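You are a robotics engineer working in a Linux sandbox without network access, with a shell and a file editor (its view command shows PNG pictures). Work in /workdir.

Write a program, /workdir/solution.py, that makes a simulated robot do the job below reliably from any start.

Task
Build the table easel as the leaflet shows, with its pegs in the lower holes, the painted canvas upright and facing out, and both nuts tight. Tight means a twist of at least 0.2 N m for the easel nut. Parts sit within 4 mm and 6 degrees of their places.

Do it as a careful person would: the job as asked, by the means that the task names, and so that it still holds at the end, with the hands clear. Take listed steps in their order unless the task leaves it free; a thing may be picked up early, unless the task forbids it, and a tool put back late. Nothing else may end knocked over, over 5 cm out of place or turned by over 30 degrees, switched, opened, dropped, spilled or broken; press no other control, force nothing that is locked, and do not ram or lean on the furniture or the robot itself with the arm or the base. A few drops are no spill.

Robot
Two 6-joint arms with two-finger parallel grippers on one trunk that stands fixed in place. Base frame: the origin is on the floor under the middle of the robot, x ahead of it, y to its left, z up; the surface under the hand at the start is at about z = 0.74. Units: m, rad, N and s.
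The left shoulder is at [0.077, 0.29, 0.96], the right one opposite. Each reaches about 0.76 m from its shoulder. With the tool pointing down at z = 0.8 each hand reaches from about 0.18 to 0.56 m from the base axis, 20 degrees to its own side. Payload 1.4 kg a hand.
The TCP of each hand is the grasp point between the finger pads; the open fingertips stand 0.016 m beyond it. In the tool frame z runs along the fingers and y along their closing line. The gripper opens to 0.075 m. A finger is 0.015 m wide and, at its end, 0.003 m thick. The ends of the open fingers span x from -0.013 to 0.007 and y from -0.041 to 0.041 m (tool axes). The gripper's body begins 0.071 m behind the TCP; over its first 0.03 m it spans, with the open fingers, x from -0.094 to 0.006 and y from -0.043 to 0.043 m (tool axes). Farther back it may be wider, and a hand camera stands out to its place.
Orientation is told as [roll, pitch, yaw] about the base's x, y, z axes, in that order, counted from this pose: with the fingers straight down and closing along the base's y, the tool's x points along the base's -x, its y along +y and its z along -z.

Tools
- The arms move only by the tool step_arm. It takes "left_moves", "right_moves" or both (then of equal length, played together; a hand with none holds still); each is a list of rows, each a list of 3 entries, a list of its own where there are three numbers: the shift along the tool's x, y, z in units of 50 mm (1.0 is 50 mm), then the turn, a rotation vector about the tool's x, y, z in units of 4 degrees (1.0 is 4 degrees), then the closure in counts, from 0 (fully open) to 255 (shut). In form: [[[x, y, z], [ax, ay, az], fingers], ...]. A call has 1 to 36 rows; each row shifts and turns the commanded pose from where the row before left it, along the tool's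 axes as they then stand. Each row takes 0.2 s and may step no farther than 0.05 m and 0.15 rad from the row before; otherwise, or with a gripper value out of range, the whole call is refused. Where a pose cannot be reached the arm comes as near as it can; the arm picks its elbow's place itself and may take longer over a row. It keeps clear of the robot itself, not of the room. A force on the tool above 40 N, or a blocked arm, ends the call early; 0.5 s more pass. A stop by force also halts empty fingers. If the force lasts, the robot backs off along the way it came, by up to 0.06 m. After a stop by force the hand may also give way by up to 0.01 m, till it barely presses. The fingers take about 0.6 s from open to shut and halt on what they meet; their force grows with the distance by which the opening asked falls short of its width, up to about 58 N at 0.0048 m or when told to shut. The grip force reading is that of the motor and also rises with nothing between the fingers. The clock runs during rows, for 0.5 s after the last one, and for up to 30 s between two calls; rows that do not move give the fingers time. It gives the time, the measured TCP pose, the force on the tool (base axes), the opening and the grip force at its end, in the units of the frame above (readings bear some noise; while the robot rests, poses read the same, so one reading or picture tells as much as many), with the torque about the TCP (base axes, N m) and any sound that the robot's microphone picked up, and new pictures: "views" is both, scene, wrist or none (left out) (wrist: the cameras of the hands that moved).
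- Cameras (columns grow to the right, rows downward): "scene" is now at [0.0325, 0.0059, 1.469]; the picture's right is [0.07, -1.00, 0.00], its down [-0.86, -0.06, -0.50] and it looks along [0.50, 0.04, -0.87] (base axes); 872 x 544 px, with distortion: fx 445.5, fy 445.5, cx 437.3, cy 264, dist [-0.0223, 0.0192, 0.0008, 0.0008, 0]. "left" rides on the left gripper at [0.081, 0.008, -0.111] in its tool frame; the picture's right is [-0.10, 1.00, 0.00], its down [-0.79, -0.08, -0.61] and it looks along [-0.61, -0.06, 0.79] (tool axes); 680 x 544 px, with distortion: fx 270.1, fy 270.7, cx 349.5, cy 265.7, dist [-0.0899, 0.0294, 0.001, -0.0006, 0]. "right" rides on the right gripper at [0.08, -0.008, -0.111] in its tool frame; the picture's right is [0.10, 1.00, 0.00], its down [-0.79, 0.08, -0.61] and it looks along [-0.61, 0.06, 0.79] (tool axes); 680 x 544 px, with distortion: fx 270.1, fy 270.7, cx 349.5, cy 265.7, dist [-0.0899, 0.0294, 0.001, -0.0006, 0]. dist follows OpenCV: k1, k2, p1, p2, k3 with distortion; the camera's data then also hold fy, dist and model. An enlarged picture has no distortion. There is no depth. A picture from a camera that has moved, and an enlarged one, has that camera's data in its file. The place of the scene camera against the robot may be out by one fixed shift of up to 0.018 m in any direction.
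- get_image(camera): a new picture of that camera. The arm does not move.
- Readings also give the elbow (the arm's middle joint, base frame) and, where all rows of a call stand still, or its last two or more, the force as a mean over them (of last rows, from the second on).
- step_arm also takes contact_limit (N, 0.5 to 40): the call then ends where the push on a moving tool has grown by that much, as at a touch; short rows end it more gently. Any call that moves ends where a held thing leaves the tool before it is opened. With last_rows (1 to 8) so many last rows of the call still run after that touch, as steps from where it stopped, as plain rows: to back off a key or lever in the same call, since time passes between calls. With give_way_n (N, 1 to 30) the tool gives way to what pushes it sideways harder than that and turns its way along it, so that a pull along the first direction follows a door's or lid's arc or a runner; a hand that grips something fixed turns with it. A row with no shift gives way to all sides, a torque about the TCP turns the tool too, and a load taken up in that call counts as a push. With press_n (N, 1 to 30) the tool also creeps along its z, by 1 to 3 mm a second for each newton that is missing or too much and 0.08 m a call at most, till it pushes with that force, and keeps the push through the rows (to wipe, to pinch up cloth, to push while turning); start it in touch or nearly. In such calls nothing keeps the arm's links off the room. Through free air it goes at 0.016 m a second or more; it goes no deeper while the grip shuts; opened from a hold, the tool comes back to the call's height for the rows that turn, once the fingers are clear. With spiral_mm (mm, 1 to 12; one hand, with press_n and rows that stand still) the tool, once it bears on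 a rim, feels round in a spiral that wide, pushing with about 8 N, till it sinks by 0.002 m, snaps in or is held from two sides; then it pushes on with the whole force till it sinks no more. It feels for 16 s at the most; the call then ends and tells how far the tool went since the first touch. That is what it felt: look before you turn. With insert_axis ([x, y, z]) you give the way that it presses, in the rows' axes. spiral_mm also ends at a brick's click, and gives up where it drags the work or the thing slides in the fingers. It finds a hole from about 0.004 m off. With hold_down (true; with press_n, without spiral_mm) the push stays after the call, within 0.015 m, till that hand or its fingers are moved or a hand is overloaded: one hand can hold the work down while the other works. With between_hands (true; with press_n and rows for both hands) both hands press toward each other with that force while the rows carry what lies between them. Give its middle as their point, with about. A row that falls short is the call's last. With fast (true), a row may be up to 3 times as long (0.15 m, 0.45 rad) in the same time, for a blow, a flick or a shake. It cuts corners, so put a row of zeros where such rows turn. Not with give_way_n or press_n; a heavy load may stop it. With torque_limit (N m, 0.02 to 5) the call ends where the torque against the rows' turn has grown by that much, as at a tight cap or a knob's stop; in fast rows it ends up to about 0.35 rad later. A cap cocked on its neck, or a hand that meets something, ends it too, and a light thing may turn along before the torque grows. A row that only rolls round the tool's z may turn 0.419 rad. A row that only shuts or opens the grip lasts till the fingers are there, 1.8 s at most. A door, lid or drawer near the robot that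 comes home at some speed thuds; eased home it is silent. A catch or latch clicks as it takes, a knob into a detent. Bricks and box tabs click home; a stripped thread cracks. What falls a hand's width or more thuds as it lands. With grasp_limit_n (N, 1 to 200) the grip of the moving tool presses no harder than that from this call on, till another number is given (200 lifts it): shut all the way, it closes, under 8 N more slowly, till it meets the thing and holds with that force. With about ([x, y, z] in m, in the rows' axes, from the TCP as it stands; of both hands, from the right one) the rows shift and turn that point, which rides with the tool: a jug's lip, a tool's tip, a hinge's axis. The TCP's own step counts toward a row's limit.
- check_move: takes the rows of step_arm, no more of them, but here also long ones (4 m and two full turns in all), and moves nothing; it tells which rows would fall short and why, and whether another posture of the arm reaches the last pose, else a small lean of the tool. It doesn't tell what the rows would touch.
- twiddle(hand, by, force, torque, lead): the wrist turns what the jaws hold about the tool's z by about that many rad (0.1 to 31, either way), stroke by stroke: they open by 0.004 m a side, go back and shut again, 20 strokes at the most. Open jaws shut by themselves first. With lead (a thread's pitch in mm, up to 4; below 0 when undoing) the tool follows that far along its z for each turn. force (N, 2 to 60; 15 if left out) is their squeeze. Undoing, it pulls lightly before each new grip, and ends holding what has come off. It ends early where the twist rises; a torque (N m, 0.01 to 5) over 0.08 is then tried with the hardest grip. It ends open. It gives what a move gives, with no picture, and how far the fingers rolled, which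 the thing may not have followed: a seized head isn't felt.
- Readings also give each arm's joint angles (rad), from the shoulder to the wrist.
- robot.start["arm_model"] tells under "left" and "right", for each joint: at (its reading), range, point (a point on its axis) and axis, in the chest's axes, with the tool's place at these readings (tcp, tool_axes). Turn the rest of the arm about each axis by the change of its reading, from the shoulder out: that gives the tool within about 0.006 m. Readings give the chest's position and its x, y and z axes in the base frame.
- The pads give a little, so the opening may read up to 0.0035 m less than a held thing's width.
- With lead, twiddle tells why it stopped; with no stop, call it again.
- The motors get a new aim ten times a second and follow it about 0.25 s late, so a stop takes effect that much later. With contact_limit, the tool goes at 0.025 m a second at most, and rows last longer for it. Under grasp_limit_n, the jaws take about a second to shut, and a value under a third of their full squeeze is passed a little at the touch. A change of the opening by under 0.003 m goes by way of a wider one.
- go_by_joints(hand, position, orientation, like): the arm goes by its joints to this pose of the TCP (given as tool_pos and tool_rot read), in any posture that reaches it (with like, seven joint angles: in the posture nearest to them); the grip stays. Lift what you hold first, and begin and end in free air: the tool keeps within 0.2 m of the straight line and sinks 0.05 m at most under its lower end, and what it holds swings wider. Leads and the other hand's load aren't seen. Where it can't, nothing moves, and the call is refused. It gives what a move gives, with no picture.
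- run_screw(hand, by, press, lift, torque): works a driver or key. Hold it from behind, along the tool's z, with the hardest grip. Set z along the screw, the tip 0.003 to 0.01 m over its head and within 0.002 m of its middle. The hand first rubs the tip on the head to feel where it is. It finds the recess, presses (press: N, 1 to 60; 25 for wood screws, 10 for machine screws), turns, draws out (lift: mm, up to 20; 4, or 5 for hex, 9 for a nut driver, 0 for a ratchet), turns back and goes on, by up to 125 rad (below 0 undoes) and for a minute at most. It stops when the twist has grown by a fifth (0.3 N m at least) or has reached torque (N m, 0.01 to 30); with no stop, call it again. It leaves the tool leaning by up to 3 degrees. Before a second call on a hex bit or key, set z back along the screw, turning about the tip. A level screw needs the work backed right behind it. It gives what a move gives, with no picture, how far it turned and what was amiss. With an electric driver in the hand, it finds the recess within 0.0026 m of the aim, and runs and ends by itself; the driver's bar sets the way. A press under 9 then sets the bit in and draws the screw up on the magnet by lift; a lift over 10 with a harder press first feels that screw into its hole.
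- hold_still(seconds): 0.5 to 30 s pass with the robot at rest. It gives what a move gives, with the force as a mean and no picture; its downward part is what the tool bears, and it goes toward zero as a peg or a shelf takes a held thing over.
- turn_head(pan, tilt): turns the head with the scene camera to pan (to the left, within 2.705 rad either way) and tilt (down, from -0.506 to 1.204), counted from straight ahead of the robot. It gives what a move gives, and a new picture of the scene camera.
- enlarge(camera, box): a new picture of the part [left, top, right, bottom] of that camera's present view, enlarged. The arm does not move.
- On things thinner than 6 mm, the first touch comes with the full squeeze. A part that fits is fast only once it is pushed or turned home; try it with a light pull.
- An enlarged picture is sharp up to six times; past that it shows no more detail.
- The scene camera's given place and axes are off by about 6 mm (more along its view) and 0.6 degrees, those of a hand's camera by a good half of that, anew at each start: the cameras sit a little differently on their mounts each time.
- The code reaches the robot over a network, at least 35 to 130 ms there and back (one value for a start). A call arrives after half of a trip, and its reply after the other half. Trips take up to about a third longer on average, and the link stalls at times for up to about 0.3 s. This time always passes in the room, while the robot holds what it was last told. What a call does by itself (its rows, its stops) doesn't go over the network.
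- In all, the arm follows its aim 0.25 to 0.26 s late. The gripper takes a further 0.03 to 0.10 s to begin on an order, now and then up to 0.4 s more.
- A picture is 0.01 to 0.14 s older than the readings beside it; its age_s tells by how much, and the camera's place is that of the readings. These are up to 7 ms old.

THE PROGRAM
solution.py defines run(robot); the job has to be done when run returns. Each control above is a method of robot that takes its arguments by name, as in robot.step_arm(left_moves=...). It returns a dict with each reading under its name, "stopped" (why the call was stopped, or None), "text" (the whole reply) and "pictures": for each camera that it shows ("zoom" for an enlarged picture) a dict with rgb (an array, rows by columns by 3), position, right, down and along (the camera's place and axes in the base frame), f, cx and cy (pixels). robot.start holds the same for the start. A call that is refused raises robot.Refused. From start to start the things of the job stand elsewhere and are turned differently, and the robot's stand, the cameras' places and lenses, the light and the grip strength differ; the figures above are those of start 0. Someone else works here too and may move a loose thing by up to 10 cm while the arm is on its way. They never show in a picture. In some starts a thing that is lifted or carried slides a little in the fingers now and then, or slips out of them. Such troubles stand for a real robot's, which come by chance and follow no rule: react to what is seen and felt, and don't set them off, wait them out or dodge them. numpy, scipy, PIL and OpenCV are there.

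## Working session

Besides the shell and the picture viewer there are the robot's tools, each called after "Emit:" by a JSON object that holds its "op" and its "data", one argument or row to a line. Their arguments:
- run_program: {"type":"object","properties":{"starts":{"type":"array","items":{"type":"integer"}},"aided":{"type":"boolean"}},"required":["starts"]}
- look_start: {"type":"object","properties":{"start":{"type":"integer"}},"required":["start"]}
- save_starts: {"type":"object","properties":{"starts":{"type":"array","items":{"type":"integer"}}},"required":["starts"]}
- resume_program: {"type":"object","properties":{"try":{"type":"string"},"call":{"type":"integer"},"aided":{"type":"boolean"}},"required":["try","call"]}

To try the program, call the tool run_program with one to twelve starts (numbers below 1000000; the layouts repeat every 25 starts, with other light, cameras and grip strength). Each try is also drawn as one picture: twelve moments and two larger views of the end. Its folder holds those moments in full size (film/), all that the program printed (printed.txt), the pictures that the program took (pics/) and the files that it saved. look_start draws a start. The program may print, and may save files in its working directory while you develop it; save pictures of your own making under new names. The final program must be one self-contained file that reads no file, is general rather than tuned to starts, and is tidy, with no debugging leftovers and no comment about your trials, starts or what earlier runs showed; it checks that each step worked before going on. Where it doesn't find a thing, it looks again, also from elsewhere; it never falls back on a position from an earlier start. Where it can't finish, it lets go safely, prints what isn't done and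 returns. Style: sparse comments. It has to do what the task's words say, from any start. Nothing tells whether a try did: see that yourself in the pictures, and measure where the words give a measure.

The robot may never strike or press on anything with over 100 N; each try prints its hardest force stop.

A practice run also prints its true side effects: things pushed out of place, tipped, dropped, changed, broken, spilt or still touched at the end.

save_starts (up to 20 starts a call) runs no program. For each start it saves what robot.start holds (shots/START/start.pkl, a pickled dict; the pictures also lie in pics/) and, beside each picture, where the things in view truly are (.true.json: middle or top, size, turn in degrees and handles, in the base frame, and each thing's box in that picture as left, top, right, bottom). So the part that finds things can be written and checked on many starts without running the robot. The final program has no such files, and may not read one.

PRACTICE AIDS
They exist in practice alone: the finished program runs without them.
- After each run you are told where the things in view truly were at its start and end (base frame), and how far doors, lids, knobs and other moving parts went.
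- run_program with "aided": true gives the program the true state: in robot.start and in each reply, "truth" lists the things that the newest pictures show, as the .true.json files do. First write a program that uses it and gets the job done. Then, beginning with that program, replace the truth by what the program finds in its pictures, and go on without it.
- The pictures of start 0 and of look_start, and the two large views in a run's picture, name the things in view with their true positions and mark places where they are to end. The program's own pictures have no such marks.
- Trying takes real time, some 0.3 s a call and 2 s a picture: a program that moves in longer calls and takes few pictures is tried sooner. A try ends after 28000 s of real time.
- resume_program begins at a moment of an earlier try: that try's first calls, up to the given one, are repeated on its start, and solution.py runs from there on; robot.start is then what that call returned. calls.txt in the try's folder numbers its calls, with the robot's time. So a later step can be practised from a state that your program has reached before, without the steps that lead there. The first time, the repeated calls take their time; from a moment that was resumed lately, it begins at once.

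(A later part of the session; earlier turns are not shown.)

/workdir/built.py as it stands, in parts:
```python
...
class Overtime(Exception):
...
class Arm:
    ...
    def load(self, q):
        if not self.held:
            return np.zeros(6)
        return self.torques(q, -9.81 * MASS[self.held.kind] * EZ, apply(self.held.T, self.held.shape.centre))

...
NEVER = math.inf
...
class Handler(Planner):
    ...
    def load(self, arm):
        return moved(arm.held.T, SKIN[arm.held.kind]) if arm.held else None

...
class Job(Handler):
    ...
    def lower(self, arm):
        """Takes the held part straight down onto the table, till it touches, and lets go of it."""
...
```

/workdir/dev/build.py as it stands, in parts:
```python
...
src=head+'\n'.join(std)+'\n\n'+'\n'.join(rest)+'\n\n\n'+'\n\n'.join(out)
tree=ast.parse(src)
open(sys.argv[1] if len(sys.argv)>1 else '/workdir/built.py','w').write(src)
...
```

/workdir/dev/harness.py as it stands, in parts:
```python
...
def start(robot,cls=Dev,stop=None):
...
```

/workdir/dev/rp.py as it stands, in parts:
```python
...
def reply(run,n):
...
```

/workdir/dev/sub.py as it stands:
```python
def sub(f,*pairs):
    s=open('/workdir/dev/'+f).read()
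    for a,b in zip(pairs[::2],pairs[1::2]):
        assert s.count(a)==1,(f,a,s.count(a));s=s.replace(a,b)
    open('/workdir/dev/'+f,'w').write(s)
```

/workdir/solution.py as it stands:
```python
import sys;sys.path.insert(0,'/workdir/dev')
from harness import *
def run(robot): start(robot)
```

```bash
cd /workdir/dev; grep -n "import" kin.py geom.py parts.py body.py belief.py vision.py find.py arm.py bench.py plan.py handle.py job.py | grep -v "import \*"; grep -n "self.rgb\|self.prior\|\.prior\|\.rgb\|\.force\b" *.py | head -20; python -m pyflakes --version
```

```text
kin.py:1:import math
kin.py:2:import numpy as np
kin.py:3:import cv2
geom.py:2:from scipy.spatial import ConvexHull
body.py:2:from scipy.spatial.distance import cdist
arm.py:1:import contextlib
arm.py:2:import itertools
arm.py:5:from vision import camera_pose
bench.py:1:import collections
plan.py:1:import copy
plan.py:2:import heapq
plan.py:3:import itertools
job.py:1:import contextlib
arm.py:85:        self.force, self.angles = np.array(reply[self.name + '_wrist_force']), list(reply[self.name + '_joint angles'])
dims2.py:3:    p=json.load(open(f+'.json'));p['rgb']=util.rgb(f+'.png');return View(p,frame)
handle.py:387:        self.note('dragged', (arm.T - poses[-1])[:3, 3] * 1000, arm.force)
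harness.py:30:        if fit.count:s.note('  pic',s.pic,'+'.join(t.kind for t in group[:2])+('..' if len(group)>2 else ''),'OK' if fit.good else 'BAD','n%d q%.2f c%.1f'%(fit.count,fit.quality,fit.cost),offset(fit.prior,fit.W),f='all.txt')
job.py:215:        self.note('presses', offset(T, arm.T), arm.force, arm.opening)
job.py:276:        self.note('shove', out * 1000, force, wiggle, self.miss(arm), arm.force)
job.py:512:            self.note('twist', felt[-1], math.degrees(self.angle(arm)), arm.force, (inv(self.aim()) @ arm.T @ inv(self.hold))[:3, 3] * 1000)
util.py:21:    im=cv2.resize(view.rgb,None,fx=zoom,fy=zoom,interpolation=cv2.INTER_CUBIC) if zoom!=1 else view.rgb.copy()
vision.py:26:        self.rgb = rgb
vision.py:171:        self.prior, self.cov, self.seen = prior, cov, np.zeros((6, 6))
vision_old.py:26:        self.rgb = rgb
python3.13: No module named pyflakes
```

```bash
cd /workdir/dev; cat /tmp/f1.txt; cat fake.py; python - <<'E'
from sub import sub
sub('build.py',"if re.match(r'(from \\w+ import \\*)',l):continue","if re.match(r'(from \\w+ import \\*|from vision import)',l):continue")
sub('build.py',"tree=ast.parse(src)","""for a,b in [("        self.rgb = rgb\\n",""),("self.prior, self.cov, self.seen = prior, cov,","self.cov, self.seen = cov,"),
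  ("self.force, self.angles = np.array(reply[self.name + '_wrist_force']), list(","self.angles = list(")]:
    assert src.count(a)==1,a;src=src.replace(a,b)
tree=ast.parse(src)""")
E
python build.py; head -18 /workdir/built.py; grep -n "\.prior\|\.rgb\|\.force\b\|\brows\b" /workdir/built.py
```

```text
['aside nut right 2.952', 'fetch canvas right 1.593', 'leant 7 4.2 0.5'] [array([ 0.3453, -0.1615,  0.7523]), array([ 0.5879, -0.3372,  0.7502])] 36.267653703689575
import sys;sys.path.insert(0,'/workdir/dev')
from ck import *
import traceback
class FA(Arm):
    def error(s,q,b=0):return np.zeros(6)
    def anchor(s,again=False):s.command=s.read
    def load(s,q):return np.zeros(6)
    def put(s,q,f=None):
        s.read=q;s.slack=np.zeros(6);s.refresh();s.bench.n+=1
        if f is not None and not s.held:s.opening=(1-f/255)*WIDEST
        if s.bench.n>3000:raise Overtime('calls')
    def follow(s,path,free=True,fingers=None,**k):s.put(path[-1],fingers)
    def push(s,poses,*a):s.put(s.path(poses)[-1])
    def grip(s,o,force=0):s.opening=o or (s.width+.001 if s.held else s.bench.want)
class OK:good=True;quality=1;count=100
class Fake(Job):
    n=0;want=.03;log=None
    def note(s,*w):
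        if w[0] in('aside','drag','fetch','TROUBLE','leant'):s.log.append(' '.join(map(fmt,w[:4] if w[0]!='TROUBLE' else w)))
        if w[0]=='twirl':s.log.append('twirl '+w[1])
        if w[0]=='aside' and w[4]:s.log[-1]+=' slant'
    def report(s,t):s.log.append('<'+' '.join('%s:%d'%(f.name,f.lineno) for f in traceback.extract_tb(t.__traceback__)[2:])+'>')
    def glance(s,arm,first=None):return {first:OK}
    def close_look(s,*a):pass
    def feel(s,arm):pass
    def held_flat(s,*a):pass
    def review(s):
        s.unsure=False
        for a in s.arms:s.park(a)
    def hunt(s,*a):pass
    def relocate(s):return True
    def watch(s,eyes,parts,K,span):s.shown|=set(parts);return set(parts),set()
    def vantage(s,*a):return None
    def surround(s,arm,part,grasp,goal,above):s.want=grasp.width;super().surround(arm,part,grasp,goal,above)
    def run_down(s,arm,nut,span):
        s.log.append('span %.1f'%span);nut.T=inv(nut.parent.world)@s.aim();arm.follow(arm.path(s.stroke(0,-span,0)))
    def height(s,*a):return 0
    def holds_on(s,arm):super().holds_on(arm);return True
    def regrip(s,arm,nut,a,f):arm.follow(arm.path(s.stroke(a,a,0)))
    def twist(s,arm,g):return True
def fake(n,rng=None):
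    if isinstance(n,tuple):b=ck(*n);b.__class__=Fake;del b.note;b.n=0
    else:b=mock(n,Fake);b.site=b.choose_site()
    for a in b.arms:a.read=a.q;a.__class__=FA;a.refresh()
    b.log=[];return b
if __name__=='__main__':
    for n in eval(sys.argv[1]):
        t0=time.time();b=fake(n)
        try:b.build();r='OK'
        except (Trouble,Overtime) as e:r='FAIL '+str(e);cv2.imwrite('/tmp/f_%s.png'%(n if isinstance(n,int) else n[0]),show(b,n))
        L=[l for l in b.log if not l.startswith('fetch') or float(l.split()[3])>3 or 'canvas' in l]
        print(n,r,'%.0fs'%(time.time()-t0),'%.2f %.2f %.0f'%(*b.site[:2,3],math.degrees(yaw_of(b.site))),'|'.join(k+('*%d'%c if c>1 else '') for k,c in [(k,len(list(g))) for k,g in itertools.groupby(L)]).replace('left','L').replace('right ','R ').replace('aside','as'),flush=True)
twice [] unused []
unused def __len__
unused in __init__ {'rows'}
unused def lay_rail
unused in lay_foot {'slot'}
unused def lay_peg
unused in lay_canvas {'slot'}
unused def lay_nut
3052 lines 153 wide
"""Builds the table easel.

The parts' edges are fitted to the pictures, and one Kalman filter keeps track of the parts, the cameras and the arms' errors.
Each part is fetched in a grasp that can put it in, lined up by sight, felt into place and looked at once it is let go."""
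import collections
import contextlib
import copy
import heapq
import itertools
import math

import cv2
import numpy as np
from scipy.spatial import ConvexHull
from scipy.spatial.distance import cdist


# Poses and the arms' kinematics
876:            for rows, part in zip(hidden.reshape(14, -1), apply(inv(T), coarse).reshape(14, -1, 3)):
877:                rows |= shape.hides(part, apply(inv(T), view.eye), shape.halo + 0.002)
1112:        """Plays joint commands as rows, and gives the last reply."""
1121:        rows = [row_between(A, B, self.fingers) for A, B in zip(poses, poses[1:])]
1122:        for k in range(0, len(rows), 36):
1124:                reply = self.bench.call('step_arm', **{self.name + '_moves': rows[k:k + 36]}, **options)
1368:        rows = cv2.blur((chart.bare & (chart.light > -0.3)).astype(np.float32), (1, 9))[:, 230:530] > 0.5
1369:        self.edge = chart.place((np.percentile(rows.argmax(0), 35), 0))[0]
```

```bash
cd /workdir/dev; export OMP_NUM_THREADS=1 OPENBLAS_NUM_THREADS=1
cat > tail.txt <<'E'


import calendar, time, traceback
CUT = calendar.timegm(time.gmtime()[:3] + (14, 45, 0))


class Job(Job):
    clock = count = 0

    def say(self, *words):
        open('log.txt', 'a').write('%d %.0fs %s ' % (self.count, self.clock, time.strftime('%H:%M')) + ' '.join(map(str, words)) + '\n')

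    def call(self, control, **arguments):
        if time.time() > CUT and self.deadline < NEVER:
            raise Overtime('the practice time is up')
        reply = super().call(control, **arguments)
        self.count, self.clock = self.count + 1, reply.get('time_s', self.clock)
        heard = [l for l in reply.get('text', '').split('\n') if any(w in l.lower() for w in ('sound', 'click', 'thud', 'crack', 'heard'))]
        if heard or reply.get('stopped'):
            self.say('  ', control, reply.get('stopped'), heard)
        return reply

    def report(self, trouble):
        super().report(trouble)
        self.say('TROUBLE', trouble, ' '.join('%s:%d' % (f.name, f.lineno) for f in traceback.extract_tb(trouble.__traceback__)))

    def give_up(self):
        self.say('GIVE UP', traceback.format_exc())
        super().give_up()


def logged(name):
    inner = getattr(Job, name)

    def outer(self, *a, **k):
        self.say(name, *[getattr(x, 'kind', None) or x.name for x in a if getattr(x, 'kind', None) or getattr(x, 'name', None)])
        got = inner(self, *a, **k)
        if isinstance(got, (bool, np.bool_)) or name == 'astray':
            self.say('  ', name, '->', got)
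        return got
    setattr(Job, name, outer)


for name in ('fill', 'take', 'put_down', 'drag', 'hand_over', 'holds_on', 'twist', 'screw', 'release', 'review', 'astray', 'present'):
    logged(name)
E
cp /workdir/solution.py /workdir/dev/stub.py; cat /workdir/built.py tail.txt > /workdir/solution.py
cd /tmp; python - <<'E'
import ast,builtins,symtable,importlib.util,re,random,time,pickle,glob
src=open('/workdir/solution.py').read()
sp=importlib.util.spec_from_file_location('sol','/workdir/solution.py');m=importlib.util.module_from_spec(sp);t=time.time();sp.loader.exec_module(m);print('import',time.time()-t,(m.CUT-time.time())/60)
def walk(t):
    for s in t.get_symbols():
        if s.is_global() and s.is_referenced() and not hasattr(m,s.get_name()) and not hasattr(builtins,s.get_name()):print('undefined',t.get_name(),s.get_name())
    for c in t.get_children():walk(c)
walk(symtable.symtable(src,'s','exec'))
tree=ast.parse(src)
defs={n.name for n in ast.walk(tree) if isinstance(n,ast.FunctionDef)}|{n.attr for n in ast.walk(tree) if isinstance(n,ast.Attribute) and isinstance(n.ctx,ast.Store)}|{t.id for c in ast.walk(tree) if isinstance(c,ast.ClassDef) for a in c.body if isinstance(a,ast.Assign) for g in a.targets for t in ast.walk(g) if isinstance(t,ast.Name)}
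print('attrs',sorted({n.attr for n in ast.walk(tree) if isinstance(n,ast.Attribute) and not(isinstance(n.value,ast.Name) and n.value.id in('np','cv2','math','itertools','time'))}-defs))
f=sorted(glob.glob('/workdir/shots/*/start.pkl'))[0]
class R:start=pickle.load(open(f,'rb'))
j=m.Job(R);print(j.slots[0].kind if j.slots else 'no slots', j.site)
random.seed(20241224);L=random.sample(range(25),12);print([25*random.randrange(12,40)+l for l in L],L)
E
grep -n "self.note(\|self.mark(\|self.trace(" /workdir/dev/{arm,bench,plan,handle,job,vision,find}.py | grep -v "^[^ ]* *self\.\(note\|mark\|trace\)(" ; grep -n "#dev" /workdir/dev/{arm,bench,plan,handle,job,vision,find,belief}.py
```

```text
import 0.7410390377044678 80.64735506772995
undefined top y
undefined top z
undefined top x
undefined top kind
undefined top shape
undefined top a
undefined top g
undefined top c
undefined top d
undefined top s
undefined top b
undefined top deep
undefined top k
attrs ['Counter', 'Refused', '__traceback__', 'all', 'any', 'append', 'argmax', 'argmin', 'astype', 'copy', 'default_rng', 'elements', 'equations', 'extract_tb', 'format_exc', 'fromkeys', 'get', 'heappop', 'heappush', 'index', 'integers', 'items', 'join', 'lineno', 'max', 'mean', 'min', 'norm', 'pop', 'ravel', 'remove', 'reshape', 'sort', 'split', 'start', 'std', 'sum', 'suppress', 'svd', 'timegm', 'tolist', 'transpose', 'uniform', 'update', 'values', 'write']
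rail None
[945, 792, 306, 394, 437, 660, 807, 754, 989, 923, 468, 455] [20, 17, 6, 19, 12, 10, 7, 4, 14, 23, 18, 5]
/workdir/dev/handle.py:283:        before = part.T  #dev
```

Emit:
{"op": "run_program", "data": {
  "starts": [945,792,306,394,437,660,807,754,989,923,468,455],
  "aided": false
}}

```text
start 945: the program ran to its end; ended at 1878 s after 1187 calls; force stops 0; side effects: none; picture: runs/044_start945/film.png
truly, at the start (base frame, m): easel cross rail middle [0.593, 0.006, 0.749], turned 120.0 degrees; easel foot middle [0.363, -0.128, 0.766], turned -100.0 degrees; easel upright middle [0.305, 0.275, 0.76], turned 0.0 degrees; ledge peg middle [0.317, -0.325, 0.752], turned -90.0 degrees; easel foot middle [0.444, -0.257, 0.772], turned 121.0 degrees; easel upright middle [0.355, 0.275, 0.76], turned 0.0 degrees; ledge peg middle [0.317, -0.38, 0.752], turned -90.0 degrees; easel ledge middle [0.339, 0.025, 0.75], turned 83.0 degrees; painted canvas middle [0.548, -0.295, 0.81], turned -90.0 degrees; easel head rail middle [0.53, 0.313, 0.758], turned -136.0 degrees; easel nut middle [0.364, -0.493, 0.747], turned -17.0 degrees; canvas board middle [0.43, -0.295, 0.758], turned -90.0 degrees; upright board middle [0.43, 0.275, 0.747], turned -90.0 degrees
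truly, at the end (base frame, m): easel cross rail middle [0.439, 0.045, 0.749], turned -171.0 degrees; easel foot middle [0.504, 0.016, 0.766], turned 8.0 degrees; easel upright middle [0.387, -0.003, 0.877], turned 8.0 degrees; easel foot middle [0.386, -0.001, 0.766], turned 10.0 degrees; easel upright middle [0.504, 0.015, 0.877], turned 7.0 degrees; easel ledge middle [0.448, -0.009, 0.841], turned 8.0 degrees; painted canvas middle [0.445, -0.002, 0.909], turned 8.0 degrees; easel head rail middle [0.444, 0.015, 0.977], turned 8.0 degrees; easel nut middle [0.501, 0.035, 0.993], turned 18.0 degrees; easel nut middle [0.384, 0.018, 0.993], turned -56.0 degrees; green rag middle [0.373, -0.743, 0.758], its own corners [[0.306, -0.805, 0.743], [0.342, -0.733, 0.741], [0.402, -0.615, 0.741], [0.363, -0.79, 0.744]], 27% lying open
Trouble: a part is not where it was.
Trouble: the foot is not to be seen in the hand.
Trouble: the foot does not go home.
Trouble: a part is not where it was.
The easel is built.

start 792: the program ran to its end; ended at 2170 s after 1337 calls; force stops 1, the hardest at 40 N; side effects: none; picture: runs/044_start792/film.png
truly, at the start (base frame, m): easel cross rail middle [0.499, 0.189, 0.749], turned 46.0 degrees; easel foot middle [0.665, 0.132, 0.766], turned -7.0 degrees; easel upright middle [0.455, 0.425, 0.76], turned 0.0 degrees; ledge peg middle [0.489, -0.175, 0.752], turned -88.0 degrees; easel foot middle [0.524, -0.017, 0.772], turned -144.0 degrees; easel upright middle [0.505, 0.425, 0.76], turned 0.0 degrees; ledge peg middle [0.491, -0.23, 0.752], turned -88.0 degrees; easel ledge middle [0.583, 0.387, 0.764], turned -75.0 degrees; painted canvas middle [0.719, -0.139, 0.81], turned -88.0 degrees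; easel head rail middle [0.737, 0.414, 0.756], turned -25.0 degrees; easel nut middle [0.402, -0.155, 0.747], turned -67.0 degrees; easel nut middle [0.523, -0.3, 0.747], turned -79.0 degrees; canvas board middle [0.601, -0.142, 0.758], turned -88.0 degrees; upright board middle [0.58, 0.425, 0.747], turned -90.0 degrees
truly, at the end (base frame, m): easel cross rail middle [0.494, 0.144, 0.749], turned 26.0 degrees; easel foot middle [0.564, 0.136, 0.766], turned 26.0 degrees; easel upright middle [0.458, 0.084, 0.877], turned 27.0 degrees; easel foot middle [0.457, 0.084, 0.766], turned 28.0 degrees; easel upright middle [0.564, 0.136, 0.877], turned 26.0 degrees; easel ledge middle [0.518, 0.096, 0.841], turned 26.0 degrees; painted canvas middle [0.516, 0.105, 0.909], turned 26.0 degrees; easel head rail middle [0.506, 0.121, 0.976], turned 27.0 degrees; easel nut middle [0.554, 0.157, 0.992], turned 17.0 degrees; easel nut middle [0.448, 0.104, 0.992], turned 13.0 degrees
Trouble: a part is not where it was.
Trouble: the foot slipped out of the fingers.
The easel is built.

start 306: the program ran to its end; ended at 2262 s after 1441 calls; force stops 1, the hardest at 40 N; side effects: none; picture: runs/044_start306/film.png
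truly, at the start (base frame, m): easel cross rail middle [0.459, -0.067, 0.749], turned -85.0 degrees; easel foot middle [0.661, -0.069, 0.766], turned -29.0 degrees; easel upright middle [0.417, 0.214, 0.76], turned -3.0 degrees; ledge peg middle [0.417, -0.374, 0.752], turned -90.0 degrees; easel foot middle [0.556, -0.567, 0.766], turned 90.0 degrees; easel upright middle [0.467, 0.212, 0.76], turned -3.0 degrees; ledge peg middle [0.417, -0.429, 0.752], turned -90.0 degrees; easel ledge middle [0.533, -0.023, 0.75], turned 91.0 degrees; painted canvas middle [0.648, -0.345, 0.81], turned -90.0 degrees; easel head rail middle [0.709, 0.147, 0.755], turned 105.0 degrees; easel nut middle [0.529, -0.169, 0.747], turned 128.0 degrees; easel nut middle [0.529, -0.25, 0.753], turned 140.0 degrees; upright board middle [0.542, 0.208, 0.747], turned -93.0 degrees; canvas board middle [0.53, -0.345, 0.758], turned -90.0 degrees
truly, at the end (base frame, m): easel cross rail middle [0.451, -0.011, 0.749], turned -174.0 degrees; easel foot middle [0.514, -0.042, 0.766], turned 5.0 degrees; easel upright middle [0.514, -0.044, 0.877], turned 5.0 degrees; easel foot middle [0.396, -0.054, 0.766], turned 6.0 degrees; easel upright middle [0.396, -0.056, 0.877], turned 4.0 degrees; easel ledge middle [0.457, -0.065, 0.841], turned 6.0 degrees; painted canvas middle [0.457, -0.058, 0.909], turned 6.0 degrees; easel head rail middle [0.455, -0.04, 0.977], turned 7.0 degrees; easel nut middle [0.394, -0.035, 0.993], turned 109.0 degrees; easel nut middle [0.512, -0.023, 0.993], turned -148.0 degrees
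Trouble: a part is not where it was.
Trouble: the left arm was stopped: stopped in row 7 (left hand): the force on the tool passed its limit at 40 N (the readings are from after the stop); the commanded pose is now the measured one.
The easel is built.

start 394: the program ran to its end; ended at 1648 s after 694 calls; force stops 0; side effects: none; picture: runs/044_start394/film.png
truly, at the start (base frame, m): easel cross rail middle [0.566, 0.09, 0.749], turned 5.0 degrees; easel foot middle [0.431, -0.101, 0.769], turned -13.0 degrees; easel upright middle [0.311, 0.269, 0.76], turned 2.0 degrees; ledge peg middle [0.317, -0.325, 0.752], turned -90.0 degrees; easel foot middle [0.308, -0.077, 0.766], turned -25.0 degrees; easel upright middle [0.361, 0.27, 0.76], turned 2.0 degrees; ledge peg middle [0.317, -0.38, 0.752], turned -90.0 degrees; easel ledge middle [0.439, 0.272, 0.764], turned -88.0 degrees; painted canvas middle [0.548, -0.295, 0.81], turned -90.0 degrees; easel head rail middle [0.632, 0.273, 0.754], turned 149.0 degrees; easel nut middle [0.608, -0.085, 0.747], turned -177.0 degrees; easel nut middle [0.368, -0.236, 0.753], turned 138.0 degrees; upright board middle [0.436, 0.272, 0.747], turned -88.0 degrees; canvas board middle [0.43, -0.295, 0.758], turned -90.0 degrees
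truly, at the end (base frame, m): easel cross rail middle [0.42, 0.034, 0.749], turned 15.0 degrees; easel foot middle [0.409, -0.51, 0.756], turned -42.0 degrees; easel upright middle [0.311, 0.269, 0.76], turned 2.0 degrees; ledge peg middle [0.317, -0.325, 0.752], turned -90.0 degrees; easel foot middle [0.488, 0.014, 0.766], turned 15.0 degrees; easel upright middle [0.361, 0.27, 0.76], turned 2.0 degrees; ledge peg middle [0.317, -0.38, 0.752], turned -90.0 degrees; easel ledge middle [0.439, 0.272, 0.764], turned -88.0 degrees; painted canvas middle [0.548, -0.295, 0.81], turned -90.0 degrees; easel head rail middle [0.632, 0.273, 0.754], turned 149.0 degrees; easel nut middle [0.608, -0.085, 0.747], turned -177.0 degrees; easel nut middle [0.368, -0.236, 0.753], turned 138.0 degrees; green rag middle [0.373, -0.743, 0.758], its own corners [[0.306, -0.805, 0.743], [0.342, -0.733, 0.741], [0.402, -0.615, 0.741], [0.363, -0.79, 0.744]], 27% lying open
Trouble: the foot slipped out of the fingers.
Trouble: the foot is not to be found.
Trouble: the foot is not to be found.
Trouble: a part is not where it was.
Trouble: the foot is not to be found.
Trouble: the foot is not to be found.
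Trouble: the foot is not to be found.
Trouble: the foot is not to be found.
Stopped, as the foot is not to be found. Not done: foot, upright, upright, peg, peg, ledge, canvas, head, nut, nut.

start 437: the program ran to its end; ended at 1859 s after 1119 calls; force stops 0; side effects: none; picture: runs/044_start437/film.png
truly, at the start (base frame, m): easel cross rail middle [0.389, 0.097, 0.749], turned -71.0 degrees; easel foot middle [0.627, 0.061, 0.766], turned -146.0 degrees; easel upright middle [0.347, 0.4, 0.76], turned 7.0 degrees; ledge peg middle [0.388, -0.203, 0.752], turned -87.0 degrees; easel foot middle [0.451, -0.14, 0.772], turned -87.0 degrees; easel upright middle [0.397, 0.406, 0.76], turned 7.0 degrees; ledge peg middle [0.391, -0.258, 0.752], turned -87.0 degrees; easel ledge middle [0.484, 0.374, 0.764], turned -83.0 degrees; painted canvas middle [0.618, -0.163, 0.81], turned -87.0 degrees; easel head rail middle [0.634, 0.286, 0.752], turned 138.0 degrees; easel nut middle [0.502, 0.13, 0.747], turned -11.0 degrees; easel nut middle [0.443, -0.232, 0.753], turned -51.0 degrees; green rag middle [0.423, -0.593, 0.758], its own corners [[0.356, -0.655, 0.743], [0.392, -0.583, 0.741], [0.452, -0.465, 0.741], [0.413, -0.64, 0.744]], 27% lying open; upright board middle [0.471, 0.415, 0.747], turned -83.0 degrees; canvas board middle [0.5, -0.168, 0.758], turned -87.0 degrees
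truly, at the end (base frame, m): easel cross rail middle [0.425, 0.136, 0.749], turned 20.0 degrees; easel foot middle [0.382, 0.081, 0.766], turned 21.0 degrees; easel upright middle [0.496, 0.12, 0.877], turned 19.0 degrees; easel foot middle [0.495, 0.121, 0.766], turned 20.0 degrees; easel upright middle [0.383, 0.079, 0.877], turned 19.0 degrees; easel ledge middle [0.445, 0.085, 0.841], turned 20.0 degrees; painted canvas middle [0.44, 0.092, 0.909], turned 20.0 degrees; easel head rail middle [0.436, 0.109, 0.977], turned 21.0 degrees; easel nut middle [0.489, 0.139, 0.993], turned 11.0 degrees; easel nut middle [0.376, 0.099, 0.993], turned 72.0 degrees; green rag middle [0.423, -0.593, 0.758], its own corners [[0.356, -0.655, 0.743], [0.392, -0.583, 0.741], [0.452, -0.465, 0.741], [0.413, -0.64, 0.744]], 27% lying open; upright board middle [0.471, 0.415, 0.747], turned -83.0 degrees
The easel is built.

start 660: the program ran to its end; ended at 1390 s after 755 calls; force stops 6, the hardest at 40 N; side effects: none; picture: runs/044_start660/film.png
truly, at the start (base frame, m): easel cross rail middle [0.771, -0.126, 0.749], turned -93.0 degrees; easel foot middle [0.468, -0.056, 0.769], turned -142.0 degrees; easel upright middle [0.443, 0.295, 0.76], turned 2.0 degrees; ledge peg middle [0.467, -0.275, 0.752], turned -90.0 degrees; easel foot middle [0.532, -0.215, 0.772], turned -90.0 degrees; easel upright middle [0.493, 0.297, 0.76], turned 2.0 degrees; ledge peg middle [0.467, -0.33, 0.752], turned -90.0 degrees; easel ledge middle [0.564, 0.213, 0.762], turned 106.0 degrees; painted canvas middle [0.698, -0.245, 0.81], turned -90.0 degrees; easel head rail middle [0.7, 0.347, 0.758], turned 48.0 degrees; easel nut middle [0.536,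 0.064, 0.747], turned 145.0 degrees; easel nut middle [0.49, -0.44, 0.747], turned -161.0 degrees; canvas board middle [0.58, -0.245, 0.758], turned -90.0 degrees; upright board middle [0.568, 0.299, 0.747], turned -88.0 degrees
truly, at the end (base frame, m): easel cross rail middle [0.762, -0.119, 0.749], turned -93.0 degrees; easel foot middle [0.487, -0.154, 0.772], turned 89.0 degrees; easel upright middle [0.443, 0.295, 0.76], turned 2.0 degrees; ledge peg middle [0.467, -0.275, 0.752], turned -90.0 degrees; easel foot middle [0.531, -0.218, 0.772], turned -92.0 degrees; easel upright middle [0.493, 0.297, 0.76], turned 2.0 degrees; ledge peg middle [0.467, -0.33, 0.752], turned -90.0 degrees; easel ledge middle [0.506, 0.551, 0.75], turned -44.0 degrees; painted canvas middle [0.698, -0.245, 0.81], turned -90.0 degrees; easel head rail middle [0.7, 0.347, 0.758], turned 48.0 degrees; easel nut middle [0.545, 0.293, 0.753], turned 10.0 degrees; easel nut middle [0.49, -0.44, 0.747], turned -161.0 degrees
Trouble: the right arm was stopped: stopped in row 5 (right hand): the force on the tool passed its limit at 40 N (the readings are from after the stop); the commanded pose is now the measured one.
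Trouble: the right arm was stopped: stopped in row 4 (right hand): the force on the tool passed its limit at 40 N (the readings are from after the stop); the commanded pose is now the measured one.
Trouble: no grasp was found for the rail.
Trouble: the right arm was stopped: stopped in row 7 (right hand): the force on the tool passed its limit at 40 N (the readings are from after the stop); the commanded pose is now the measured one.
Trouble: the right arm was stopped: stopped in row 7 (right hand): the force on the tool passed its limit at 40 N (the readings are from after the stop); the commanded pose is now the measured one.
Trouble: the right arm was stopped: stopped in row 4 (right hand): the force on the tool passed its limit at 40 N (the readings are from after the stop); the commanded pose is now the measured one.
Trouble: no grasp was found for the rail.
Trouble: the right arm was stopped: stopped in row 7 (right hand): the force on the tool passed its limit at 40 N (the readings are from after the stop); the commanded pose is now the measured one.
Stopped, as the right arm was stopped: stopped in row 7 (right hand): the force on the tool passed its limit at 40 N (the readings are from after the stop); the commanded pose is now the measured one. Not done: rail, foot, foot, upright, upright, peg, peg, ledge, canvas, head, nut, nut.

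start 807: the program ran to its end; ended at 1245 s after 821 calls; force stops 0; side effects: none; picture: runs/044_start807/film.png
truly, at the start (base frame, m): easel cross rail middle [0.412, 0.059, 0.749], turned -31.0 degrees; easel foot middle [0.409, -0.075, 0.766], turned 78.0 degrees; easel upright middle [0.355, 0.275, 0.76], turned 0.0 degrees; ledge peg middle [0.382, -0.316, 0.752], turned -91.0 degrees; easel foot middle [0.617, 0.005, 0.766], turned -110.0 degrees; easel upright middle [0.405, 0.275, 0.76], turned 0.0 degrees; ledge peg middle [0.381, -0.371, 0.752], turned -91.0 degrees; easel ledge middle [0.5, 0.303, 0.764], turned 88.0 degrees; painted canvas middle [0.614, -0.29, 0.81], turned -91.0 degrees; easel head rail middle [0.676, 0.167, 0.747], turned -93.0 degrees; easel nut middle [0.58, -0.362, 0.753], turned 90.0 degrees; easel nut middle [0.506, -0.328, 0.753], turned 104.0 degrees; upright board middle [0.48, 0.275, 0.747], turned -90.0 degrees; green rag middle [0.423, -0.743, 0.758], its own corners [[0.356, -0.805, 0.743], [0.392, -0.733, 0.741], [0.452, -0.615, 0.741], [0.413, -0.79, 0.744]], 27% lying open; canvas board middle [0.496, -0.288, 0.758], turned -91.0 degrees
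truly, at the end (base frame, m): easel cross rail middle [0.426, 0.062, 0.749], turned 15.0 degrees; easel foot middle [0.493, 0.042, 0.766], turned 15.0 degrees; easel upright middle [0.493, 0.042, 0.877], turned 15.0 degrees; easel foot middle [0.377, 0.01, 0.766], turned 14.0 degrees; easel upright middle [0.377, 0.009, 0.877], turned 15.0 degrees; easel ledge middle [0.439, 0.01, 0.841], turned 16.0 degrees; painted canvas middle [0.529, 0.005, 0.853], turned 15.0 degrees; easel head rail middle [0.668, 0.162, 0.747], turned -98.0 degrees; easel nut middle [0.615, -0.163, 0.747], turned 177.0 degrees; easel nut middle [0.61, -0.252, 0.747], turned 172.0 degrees; green rag middle [0.423, -0.743, 0.758], its own corners [[0.356, -0.805, 0.743], [0.392, -0.733, 0.741], [0.452, -0.615, 0.741], [0.413, -0.79, 0.744]], 27% lying open
Trouble: the right arm was stopped: stopped in row 2 (right hand): the arm was blocked (hand on something outside); the commanded pose is now the measured one.
Trouble: the right arm was stopped: stopped in row 2 (right hand): the arm was blocked (hand on something outside); the commanded pose is now the measured one.
Trouble: the ledge is not to be seen in the hand.
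Trouble: the ledge is not to be seen in the hand.
Trouble: the ledge is not to be seen in the hand.
Trouble: the ledge is not to be seen in the hand.
Trouble: the ledge is not to be seen in the hand.
Trouble: the ledge is not to be seen in the hand.
Trouble: the canvas is not to be seen in the hand.
Trouble: the canvas is not to be seen in the hand.
Trouble: the canvas is not to be seen in the hand.
Trouble: the canvas is not to be seen in the hand.
Trouble: the canvas is not to be seen in the hand.
Trouble: the canvas is not to be seen in the hand.
Trouble: the canvas is not to be seen in the hand.
Trouble: the canvas is not to be seen in the hand.
Stopped, as the canvas is not to be seen in the hand. Not done: canvas, head, nut, nut.

start 754: the program ran to its end; ended at 1135 s after 771 calls; force stops 0; side effects: none; picture: runs/044_start754/film.png
truly, at the start (base frame, m): easel cross rail middle [0.543, 0.031, 0.749], turned 57.0 degrees; easel foot middle [0.388, -0.153, 0.772], turned -95.0 degrees; easel upright middle [0.276, 0.332, 0.76], turned -1.0 degrees; ledge peg middle [0.313, -0.272, 0.752], turned -95.0 degrees; easel foot middle [0.383, -0.218, 0.772], turned -95.0 degrees; easel upright middle [0.326, 0.332, 0.76], turned -1.0 degrees; ledge peg middle [0.309, -0.326, 0.752], turned -95.0 degrees; easel ledge middle [0.445, 0.38, 0.764], turned 95.0 degrees; painted canvas middle [0.546, -0.261, 0.81], turned -95.0 degrees; easel head rail middle [0.582, 0.353, 0.751], turned -61.0 degrees; easel nut middle [0.489, -0.314, 0.753], turned -49.0 degrees; easel nut middle [0.429, -0.039, 0.747], turned -89.0 degrees; canvas board middle [0.428, -0.251, 0.758], turned -95.0 degrees; upright board middle [0.401, 0.331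, 0.747], turned -91.0 degrees
truly, at the end (base frame, m): easel cross rail middle [0.434, 0.082, 0.749], turned 24.0 degrees; easel foot middle [0.394, 0.023, 0.766], turned 24.0 degrees; easel upright middle [0.395, 0.022, 0.877], turned 24.0 degrees; easel foot middle [0.504, 0.071, 0.766], turned 23.0 degrees; easel upright middle [0.504, 0.071, 0.877], turned 23.0 degrees; easel ledge middle [0.455, 0.031, 0.841], turned 24.0 degrees; painted canvas middle [0.452, 0.038, 0.909], turned 24.0 degrees; easel head rail middle [0.555, -0.114, 0.75], turned -16.0 degrees; easel nut middle [0.492, -0.315, 0.753], turned -49.0 degrees; easel nut middle [0.297, -0.05, 0.747], turned 76.0 degrees; green rag middle [0.373, -0.693, 0.758], its own corners [[0.306, -0.755, 0.743], [0.342, -0.683, 0.741], [0.402, -0.565, 0.741], [0.363, -0.74, 0.744]], 27% lying open; upright board middle [0.401, 0.331, 0.747], turned -91.0 degrees
Trouble: the head lies otherwise than it seemed.
Trouble: a move of the left arm is out of reach.
Trouble: a move of the left arm is out of reach.
Trouble: a move of the left arm is out of reach.
Trouble: a move of the left arm is out of reach.
Trouble: a move of the left arm is out of reach.
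Trouble: a move of the left arm is out of reach.
Trouble: a move of the left arm is out of reach.
Stopped, as a move of the left arm is out of reach. Not done: head, nut, nut.

start 989: the program ran to its end; ended at 1851 s after 1081 calls; force stops 0; side effects: none; picture: runs/044_start989/film.png
truly, at the start (base frame, m): easel cross rail middle [0.341, 0.101, 0.749], turned 103.0 degrees; easel foot middle [0.487, 0.183, 0.766], turned -88.0 degrees; easel upright middle [0.37, 0.367, 0.76], turned -1.0 degrees; ledge peg middle [0.35, -0.22, 0.752], turned -93.0 degrees; easel foot middle [0.551, 0.03, 0.766], turned 42.0 degrees; easel upright middle [0.42, 0.366, 0.76], turned -1.0 degrees; ledge peg middle [0.348, -0.275, 0.752], turned -93.0 degrees; easel ledge middle [0.561, 0.277, 0.756], turned -164.0 degrees; painted canvas middle [0.582, -0.202, 0.81], turned -93.0 degrees; easel head rail middle [0.674, 0.432, 0.752], turned -25.0 degrees; easel nut middle [0.66, -0.047, 0.747], turned 20.0 degrees; easel nut middle [0.661, -0.179, 0.747], turned 121.0 degrees; canvas board middle [0.465, -0.196, 0.758], turned -93.0 degrees; upright board middle [0.495, 0.365, 0.747], turned -91.0 degrees
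truly, at the end (base frame, m): easel cross rail middle [0.421, 0.113, 0.749], turned -157.0 degrees; easel foot middle [0.491, 0.102, 0.766], turned 23.0 degrees; easel upright middle [0.383, 0.053, 0.877], turned 22.0 degrees; easel foot middle [0.381, 0.055, 0.766], turned 25.0 degrees; easel upright middle [0.491, 0.1, 0.877], turned 22.0 degrees; easel ledge middle [0.443, 0.062, 0.841], turned 23.0 degrees; painted canvas middle [0.44, 0.069, 0.909], turned 23.0 degrees; easel head rail middle [0.433, 0.086, 0.977], turned 24.0 degrees; easel nut middle [0.483, 0.119, 0.993], turned 89.0 degrees; easel nut middle [0.375, 0.072, 0.993], turned -131.0 degrees; green rag middle [0.423, -0.643, 0.758], its own corners [[0.356, -0.704, 0.743], [0.392, -0.632, 0.741], [0.453, -0.515, 0.741], [0.414, -0.69, 0.744]], 27% lying open
Trouble: the foot slipped out of the fingers.
Trouble: the canvas lies otherwise than it seemed.
Trouble: the fingers did not get around the head.
The easel is built.

start 923: the program ran to its end; ended at 1855 s after 1176 calls; force stops 0; side effects: none; picture: runs/044_start923/film.png
truly, at the start (base frame, m): easel cross rail middle [0.539, 0.044, 0.749], turned 167.0 degrees; easel foot middle [0.475, -0.224, 0.772], turned -43.0 degrees; easel upright middle [0.332, 0.353, 0.76], turned -1.0 degrees; ledge peg middle [0.367, -0.224, 0.752], turned -90.0 degrees; easel foot middle [0.56, -0.414, 0.766], turned 103.0 degrees; easel upright middle [0.382, 0.352, 0.76], turned -1.0 degrees; ledge peg middle [0.367, -0.279, 0.752], turned -90.0 degrees; easel ledge middle [0.45, 0.272, 0.762], turned -95.0 degrees; painted canvas middle [0.598, -0.195, 0.81], turned -90.0 degrees; easel head rail middle [0.614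, 0.336, 0.756], turned -35.0 degrees; easel nut middle [0.365, 0.122, 0.747], turned -51.0 degrees; easel nut middle [0.514, -0.027, 0.747], turned -146.0 degrees; green rag middle [0.423, -0.643, 0.758], its own corners [[0.356, -0.704, 0.743], [0.392, -0.632, 0.741], [0.453, -0.515, 0.741], [0.414, -0.69, 0.744]], 27% lying open; upright board middle [0.457, 0.351, 0.747], turned -91.0 degrees; canvas board middle [0.48, -0.195, 0.758], turned -90.0 degrees
truly, at the end (base frame, m): easel cross rail middle [0.421, 0.106, 0.749], turned -160.0 degrees; easel foot middle [0.377, 0.051, 0.766], turned 20.0 degrees; easel upright middle [0.491, 0.09, 0.877], turned 19.0 degrees; easel foot middle [0.49, 0.091, 0.766], turned 20.0 degrees; easel upright middle [0.378, 0.049, 0.877], turned 17.0 degrees; easel ledge middle [0.439, 0.055, 0.841], turned 20.0 degrees; painted canvas middle [0.436, 0.062, 0.909], turned 20.0 degrees; easel head rail middle [0.43, 0.079, 0.977], turned 20.0 degrees; easel nut middle [0.484, 0.109, 0.993], turned 157.0 degrees; easel nut middle [0.371, 0.068, 0.993], turned -63.0 degrees; green rag middle [0.423, -0.643, 0.758], its own corners [[0.356, -0.704, 0.743], [0.392, -0.632, 0.741], [0.453, -0.515, 0.741], [0.414, -0.69, 0.744]], 27% lying open
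Trouble: a part is not where it was.
The easel is built.

start 468: the program ran to its end; ended at 1985 s after 1216 calls; force stops 0; side effects: none; picture: runs/044_start468/film.png
truly, at the start (base frame, m): easel cross rail middle [0.543, -0.062, 0.749], turned 176.0 degrees; easel foot middle [0.306, -0.206, 0.771], turned -145.0 degrees; easel upright middle [0.279, 0.197, 0.76], turned 3.0 degrees; ledge peg middle [0.317, -0.375, 0.752], turned -90.0 degrees; easel foot middle [0.583, -0.169, 0.769], turned 123.0 degrees; easel upright middle [0.329, 0.2, 0.76], turned 3.0 degrees; ledge peg middle [0.317, -0.43, 0.752], turned -90.0 degrees; easel ledge middle [0.413, 0.232, 0.764], turned 68.0 degrees; painted canvas middle [0.548, -0.345, 0.81], turned -90.0 degrees; easel head rail middle [0.537, 0.063, 0.75], turned 27.0 degrees; easel nut middle [0.39, -0.525, 0.747], turned 8.0 degrees; easel nut middle [0.434, -0.349, 0.753], turned 27.0 degrees; canvas board middle [0.43, -0.345, 0.758], turned -90.0 degrees; upright board middle [0.404, 0.203, 0.747], turned -87.0 degrees
truly, at the end (base frame, m): easel cross rail middle [0.426, -0.019, 0.749], turned -175.0 degrees; easel foot middle [0.49, -0.051, 0.766], turned 6.0 degrees; easel upright middle [0.49, -0.053, 0.877], turned 4.0 degrees; easel foot middle [0.371, -0.062, 0.766], turned 6.0 degrees; easel upright middle [0.371, -0.063, 0.877], turned 4.0 degrees; easel ledge middle [0.432, -0.074, 0.841], turned 5.0 degrees; painted canvas middle [0.431, -0.066, 0.909], turned 5.0 degrees; easel head rail middle [0.429, -0.048, 0.977], turned 5.0 degrees; easel nut middle [0.488, -0.032, 0.993], turned 146.0 degrees; easel nut middle [0.37, -0.043, 0.993], turned 147.0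 degrees; green rag middle [0.373, -0.793, 0.758], its own corners [[0.306, -0.855, 0.743], [0.342, -0.783, 0.741], [0.402, -0.665, 0.741], [0.363, -0.84, 0.744]], 27% lying open; canvas board middle [0.43, -0.344, 0.758], turned -90.0 degrees
Trouble: a move of the right arm is out of reach.
Trouble: a move of the right arm is out of reach.
Trouble: the left arm was stopped: out of reach.
Trouble: the right arm was stopped: out of reach.
The easel is built.

start 455: the program ran to its end; ended at 1806 s after 1075 calls; force stops 0; side effects: none; picture: runs/044_start455/film.png
truly, at the start (base frame, m): easel cross rail middle [0.496, 0.03, 0.749], turned 90.0 degrees; easel foot middle [0.317, 0.004, 0.766], turned 164.0 degrees; easel upright middle [0.328, 0.307, 0.76], turned -2.0 degrees; ledge peg middle [0.317, -0.274, 0.752], turned -90.0 degrees; easel foot middle [0.375, -0.195, 0.772], turned 70.0 degrees; easel upright middle [0.378, 0.306, 0.76], turned -2.0 degrees; ledge peg middle [0.317, -0.329, 0.752], turned -90.0 degrees; easel ledge middle [0.576, 0.379, 0.76], turned -170.0 degrees; painted canvas middle [0.548, -0.245, 0.81], turned -90.0 degrees; easel head rail middle [0.576, 0.123, 0.751], turned 87.0 degrees; easel nut middle [0.435, 0.047, 0.747], turned 119.0 degrees; easel nut middle [0.274, -0.394, 0.747], turned -92.0 degrees; canvas board middle [0.43, -0.245, 0.758], turned -90.0 degrees; upright board middle [0.453, 0.303, 0.747], turned -92.0 degrees
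truly, at the end (base frame, m): easel cross rail middle [0.408, 0.057, 0.749], turned -163.0 degrees; easel foot middle [0.477, 0.038, 0.766], turned 17.0 degrees; easel upright middle [0.363, 0.002, 0.877], turned 15.0 degrees; easel foot middle [0.362, 0.004, 0.766], turned 18.0 degrees; easel upright middle [0.478, 0.037, 0.877], turned 16.0 degrees; easel ledge middle [0.425, 0.005, 0.841], turned 17.0 degrees; painted canvas middle [0.422, 0.012, 0.909], turned 17.0 degrees; easel head rail middle [0.417, 0.029, 0.977], turned 17.0 degrees; easel nut middle [0.472, 0.057, 0.993], turned -115.0 degrees; easel nut middle [0.357, 0.022, 0.993], turned -31.0 degrees; green rag middle [0.373, -0.693, 0.758], its own corners [[0.306, -0.754, 0.743], [0.342, -0.682, 0.741], [0.403, -0.565, 0.741], [0.364, -0.74, 0.744]], 27% lying open
Trouble: a part is not where it was.
The easel is built.
```

```bash
cp /workdir/built.py /workdir/solution.py; cd /workdir/runs; for s in 945 792 306 437 989 923 468 455; do echo $s $(grep -c "twist -> True" 044_start$s/log.txt) $(grep "astray ->" 044_start$s/log.txt); done; grep -i "thud\|crack" 044_start*/log.txt | cut -c1-170 | head; grep TROUBLE 044_start754/log.txt | head -3; grep TROUBLE 044_start807/log.txt | sed -n '3p;9p'; tail -5 044_start807/log.txt | cut -c1-150
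```

```text
945 2 1187 1877s 14:20 astray -> []
792 2 1337 2169s 14:23 astray -> []
306 2 1441 2261s 14:44 astray -> []
437 2 1119 1858s 14:18 astray -> []
989 2 1081 1851s 14:16 astray -> []
923 2 1176 1855s 14:19 astray -> []
468 2 1216 1984s 14:21 astray -> []
455 2 1075 1806s 14:16 astray -> []
576 914s 13:51 TROUBLE the head lies otherwise than it seemed build:2996 outer:3088 fill:2931 fetch:2483 outer:3088 take:2233 seize:2213 approach:2209
745 1090s 13:57 TROUBLE a move of the left arm is out of reach build:2996 outer:3088 fill:2936 lay_ledge:2746 enter:2654 align:2629 settle:1213 line:1204 steps:1195 path:1200
750 1104s 13:58 TROUBLE a move of the left arm is out of reach build:2995 recover:2973 withdraw:2949 shove:2638 push:1218 path:1200
517 880s 13:48 TROUBLE the ledge is not to be seen in the hand build:2996 outer:3088 fill:2935 outer:3088 present:2688 feel:2272
755 1187s 13:58 TROUBLE the canvas is not to be seen in the hand build:2996 outer:3088 fill:2935 outer:3088 present:2688 feel:2272
  File "solution.py", line 2272, in feel
    raise Trouble('the %s is not to be seen in the hand' % part.kind)
<run_path>.Trouble: the canvas is not to be seen in the hand

814 1229s 14:00    step_arm stopped in row 16 (right hand): the force on the tool changed by as much as was asked; the commanded pose now lies on the 
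```

View /workdir/runs/044_start455/film.png

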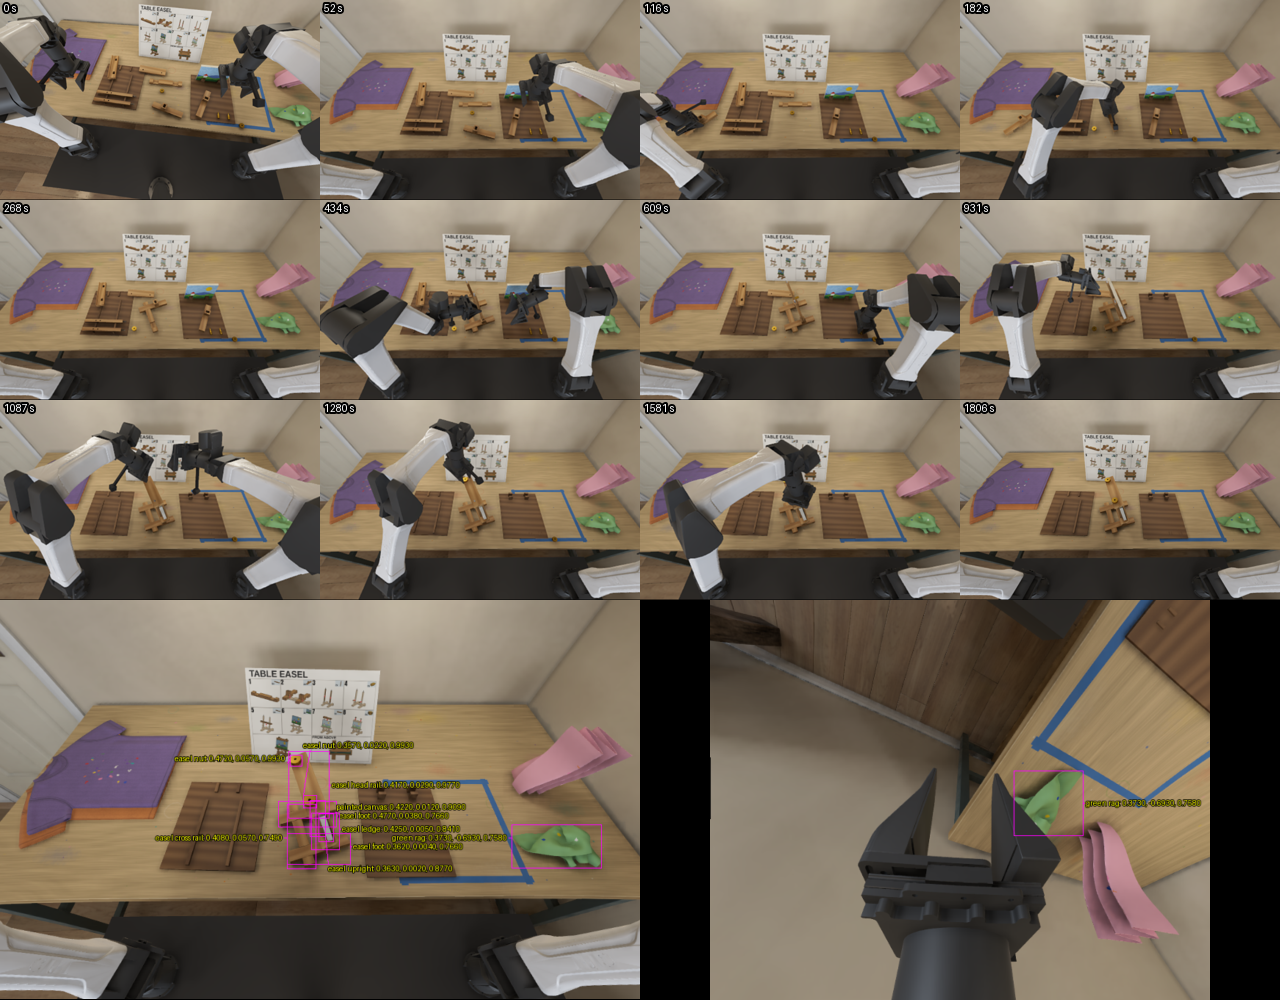

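View /workdir/runs/044_start807/film.png

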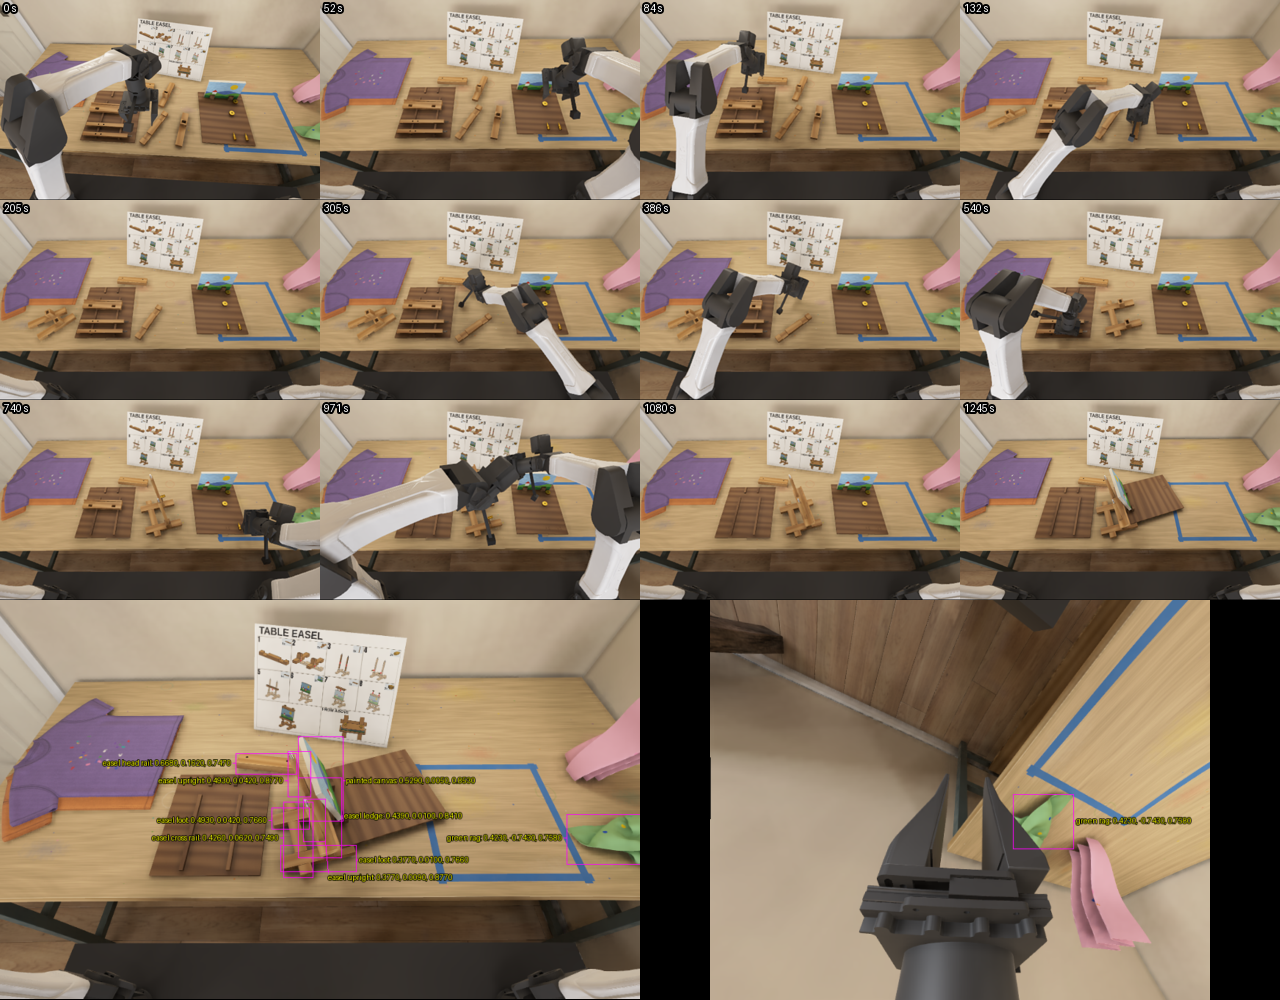

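```bash
cd /tmp; python -c "
import runpy;m=runpy.run_path('/workdir/solution.py');print(callable(m['run']))"; grep -c "log.txt\|CUT\b\|/workdir\|calendar" /workdir/solution.py; tail -4 /workdir/solution.py | cut -c1-100
```

```text
True
0
        job.give_up()
        print('Stopped, as %s. Not done: %s.' % (trouble, ', '.join(s.kind for s in job.slots if s.p
    else:
        print('Not seen in place: %s.' % ', '.join(astray) if astray else 'The easel is built.')
```

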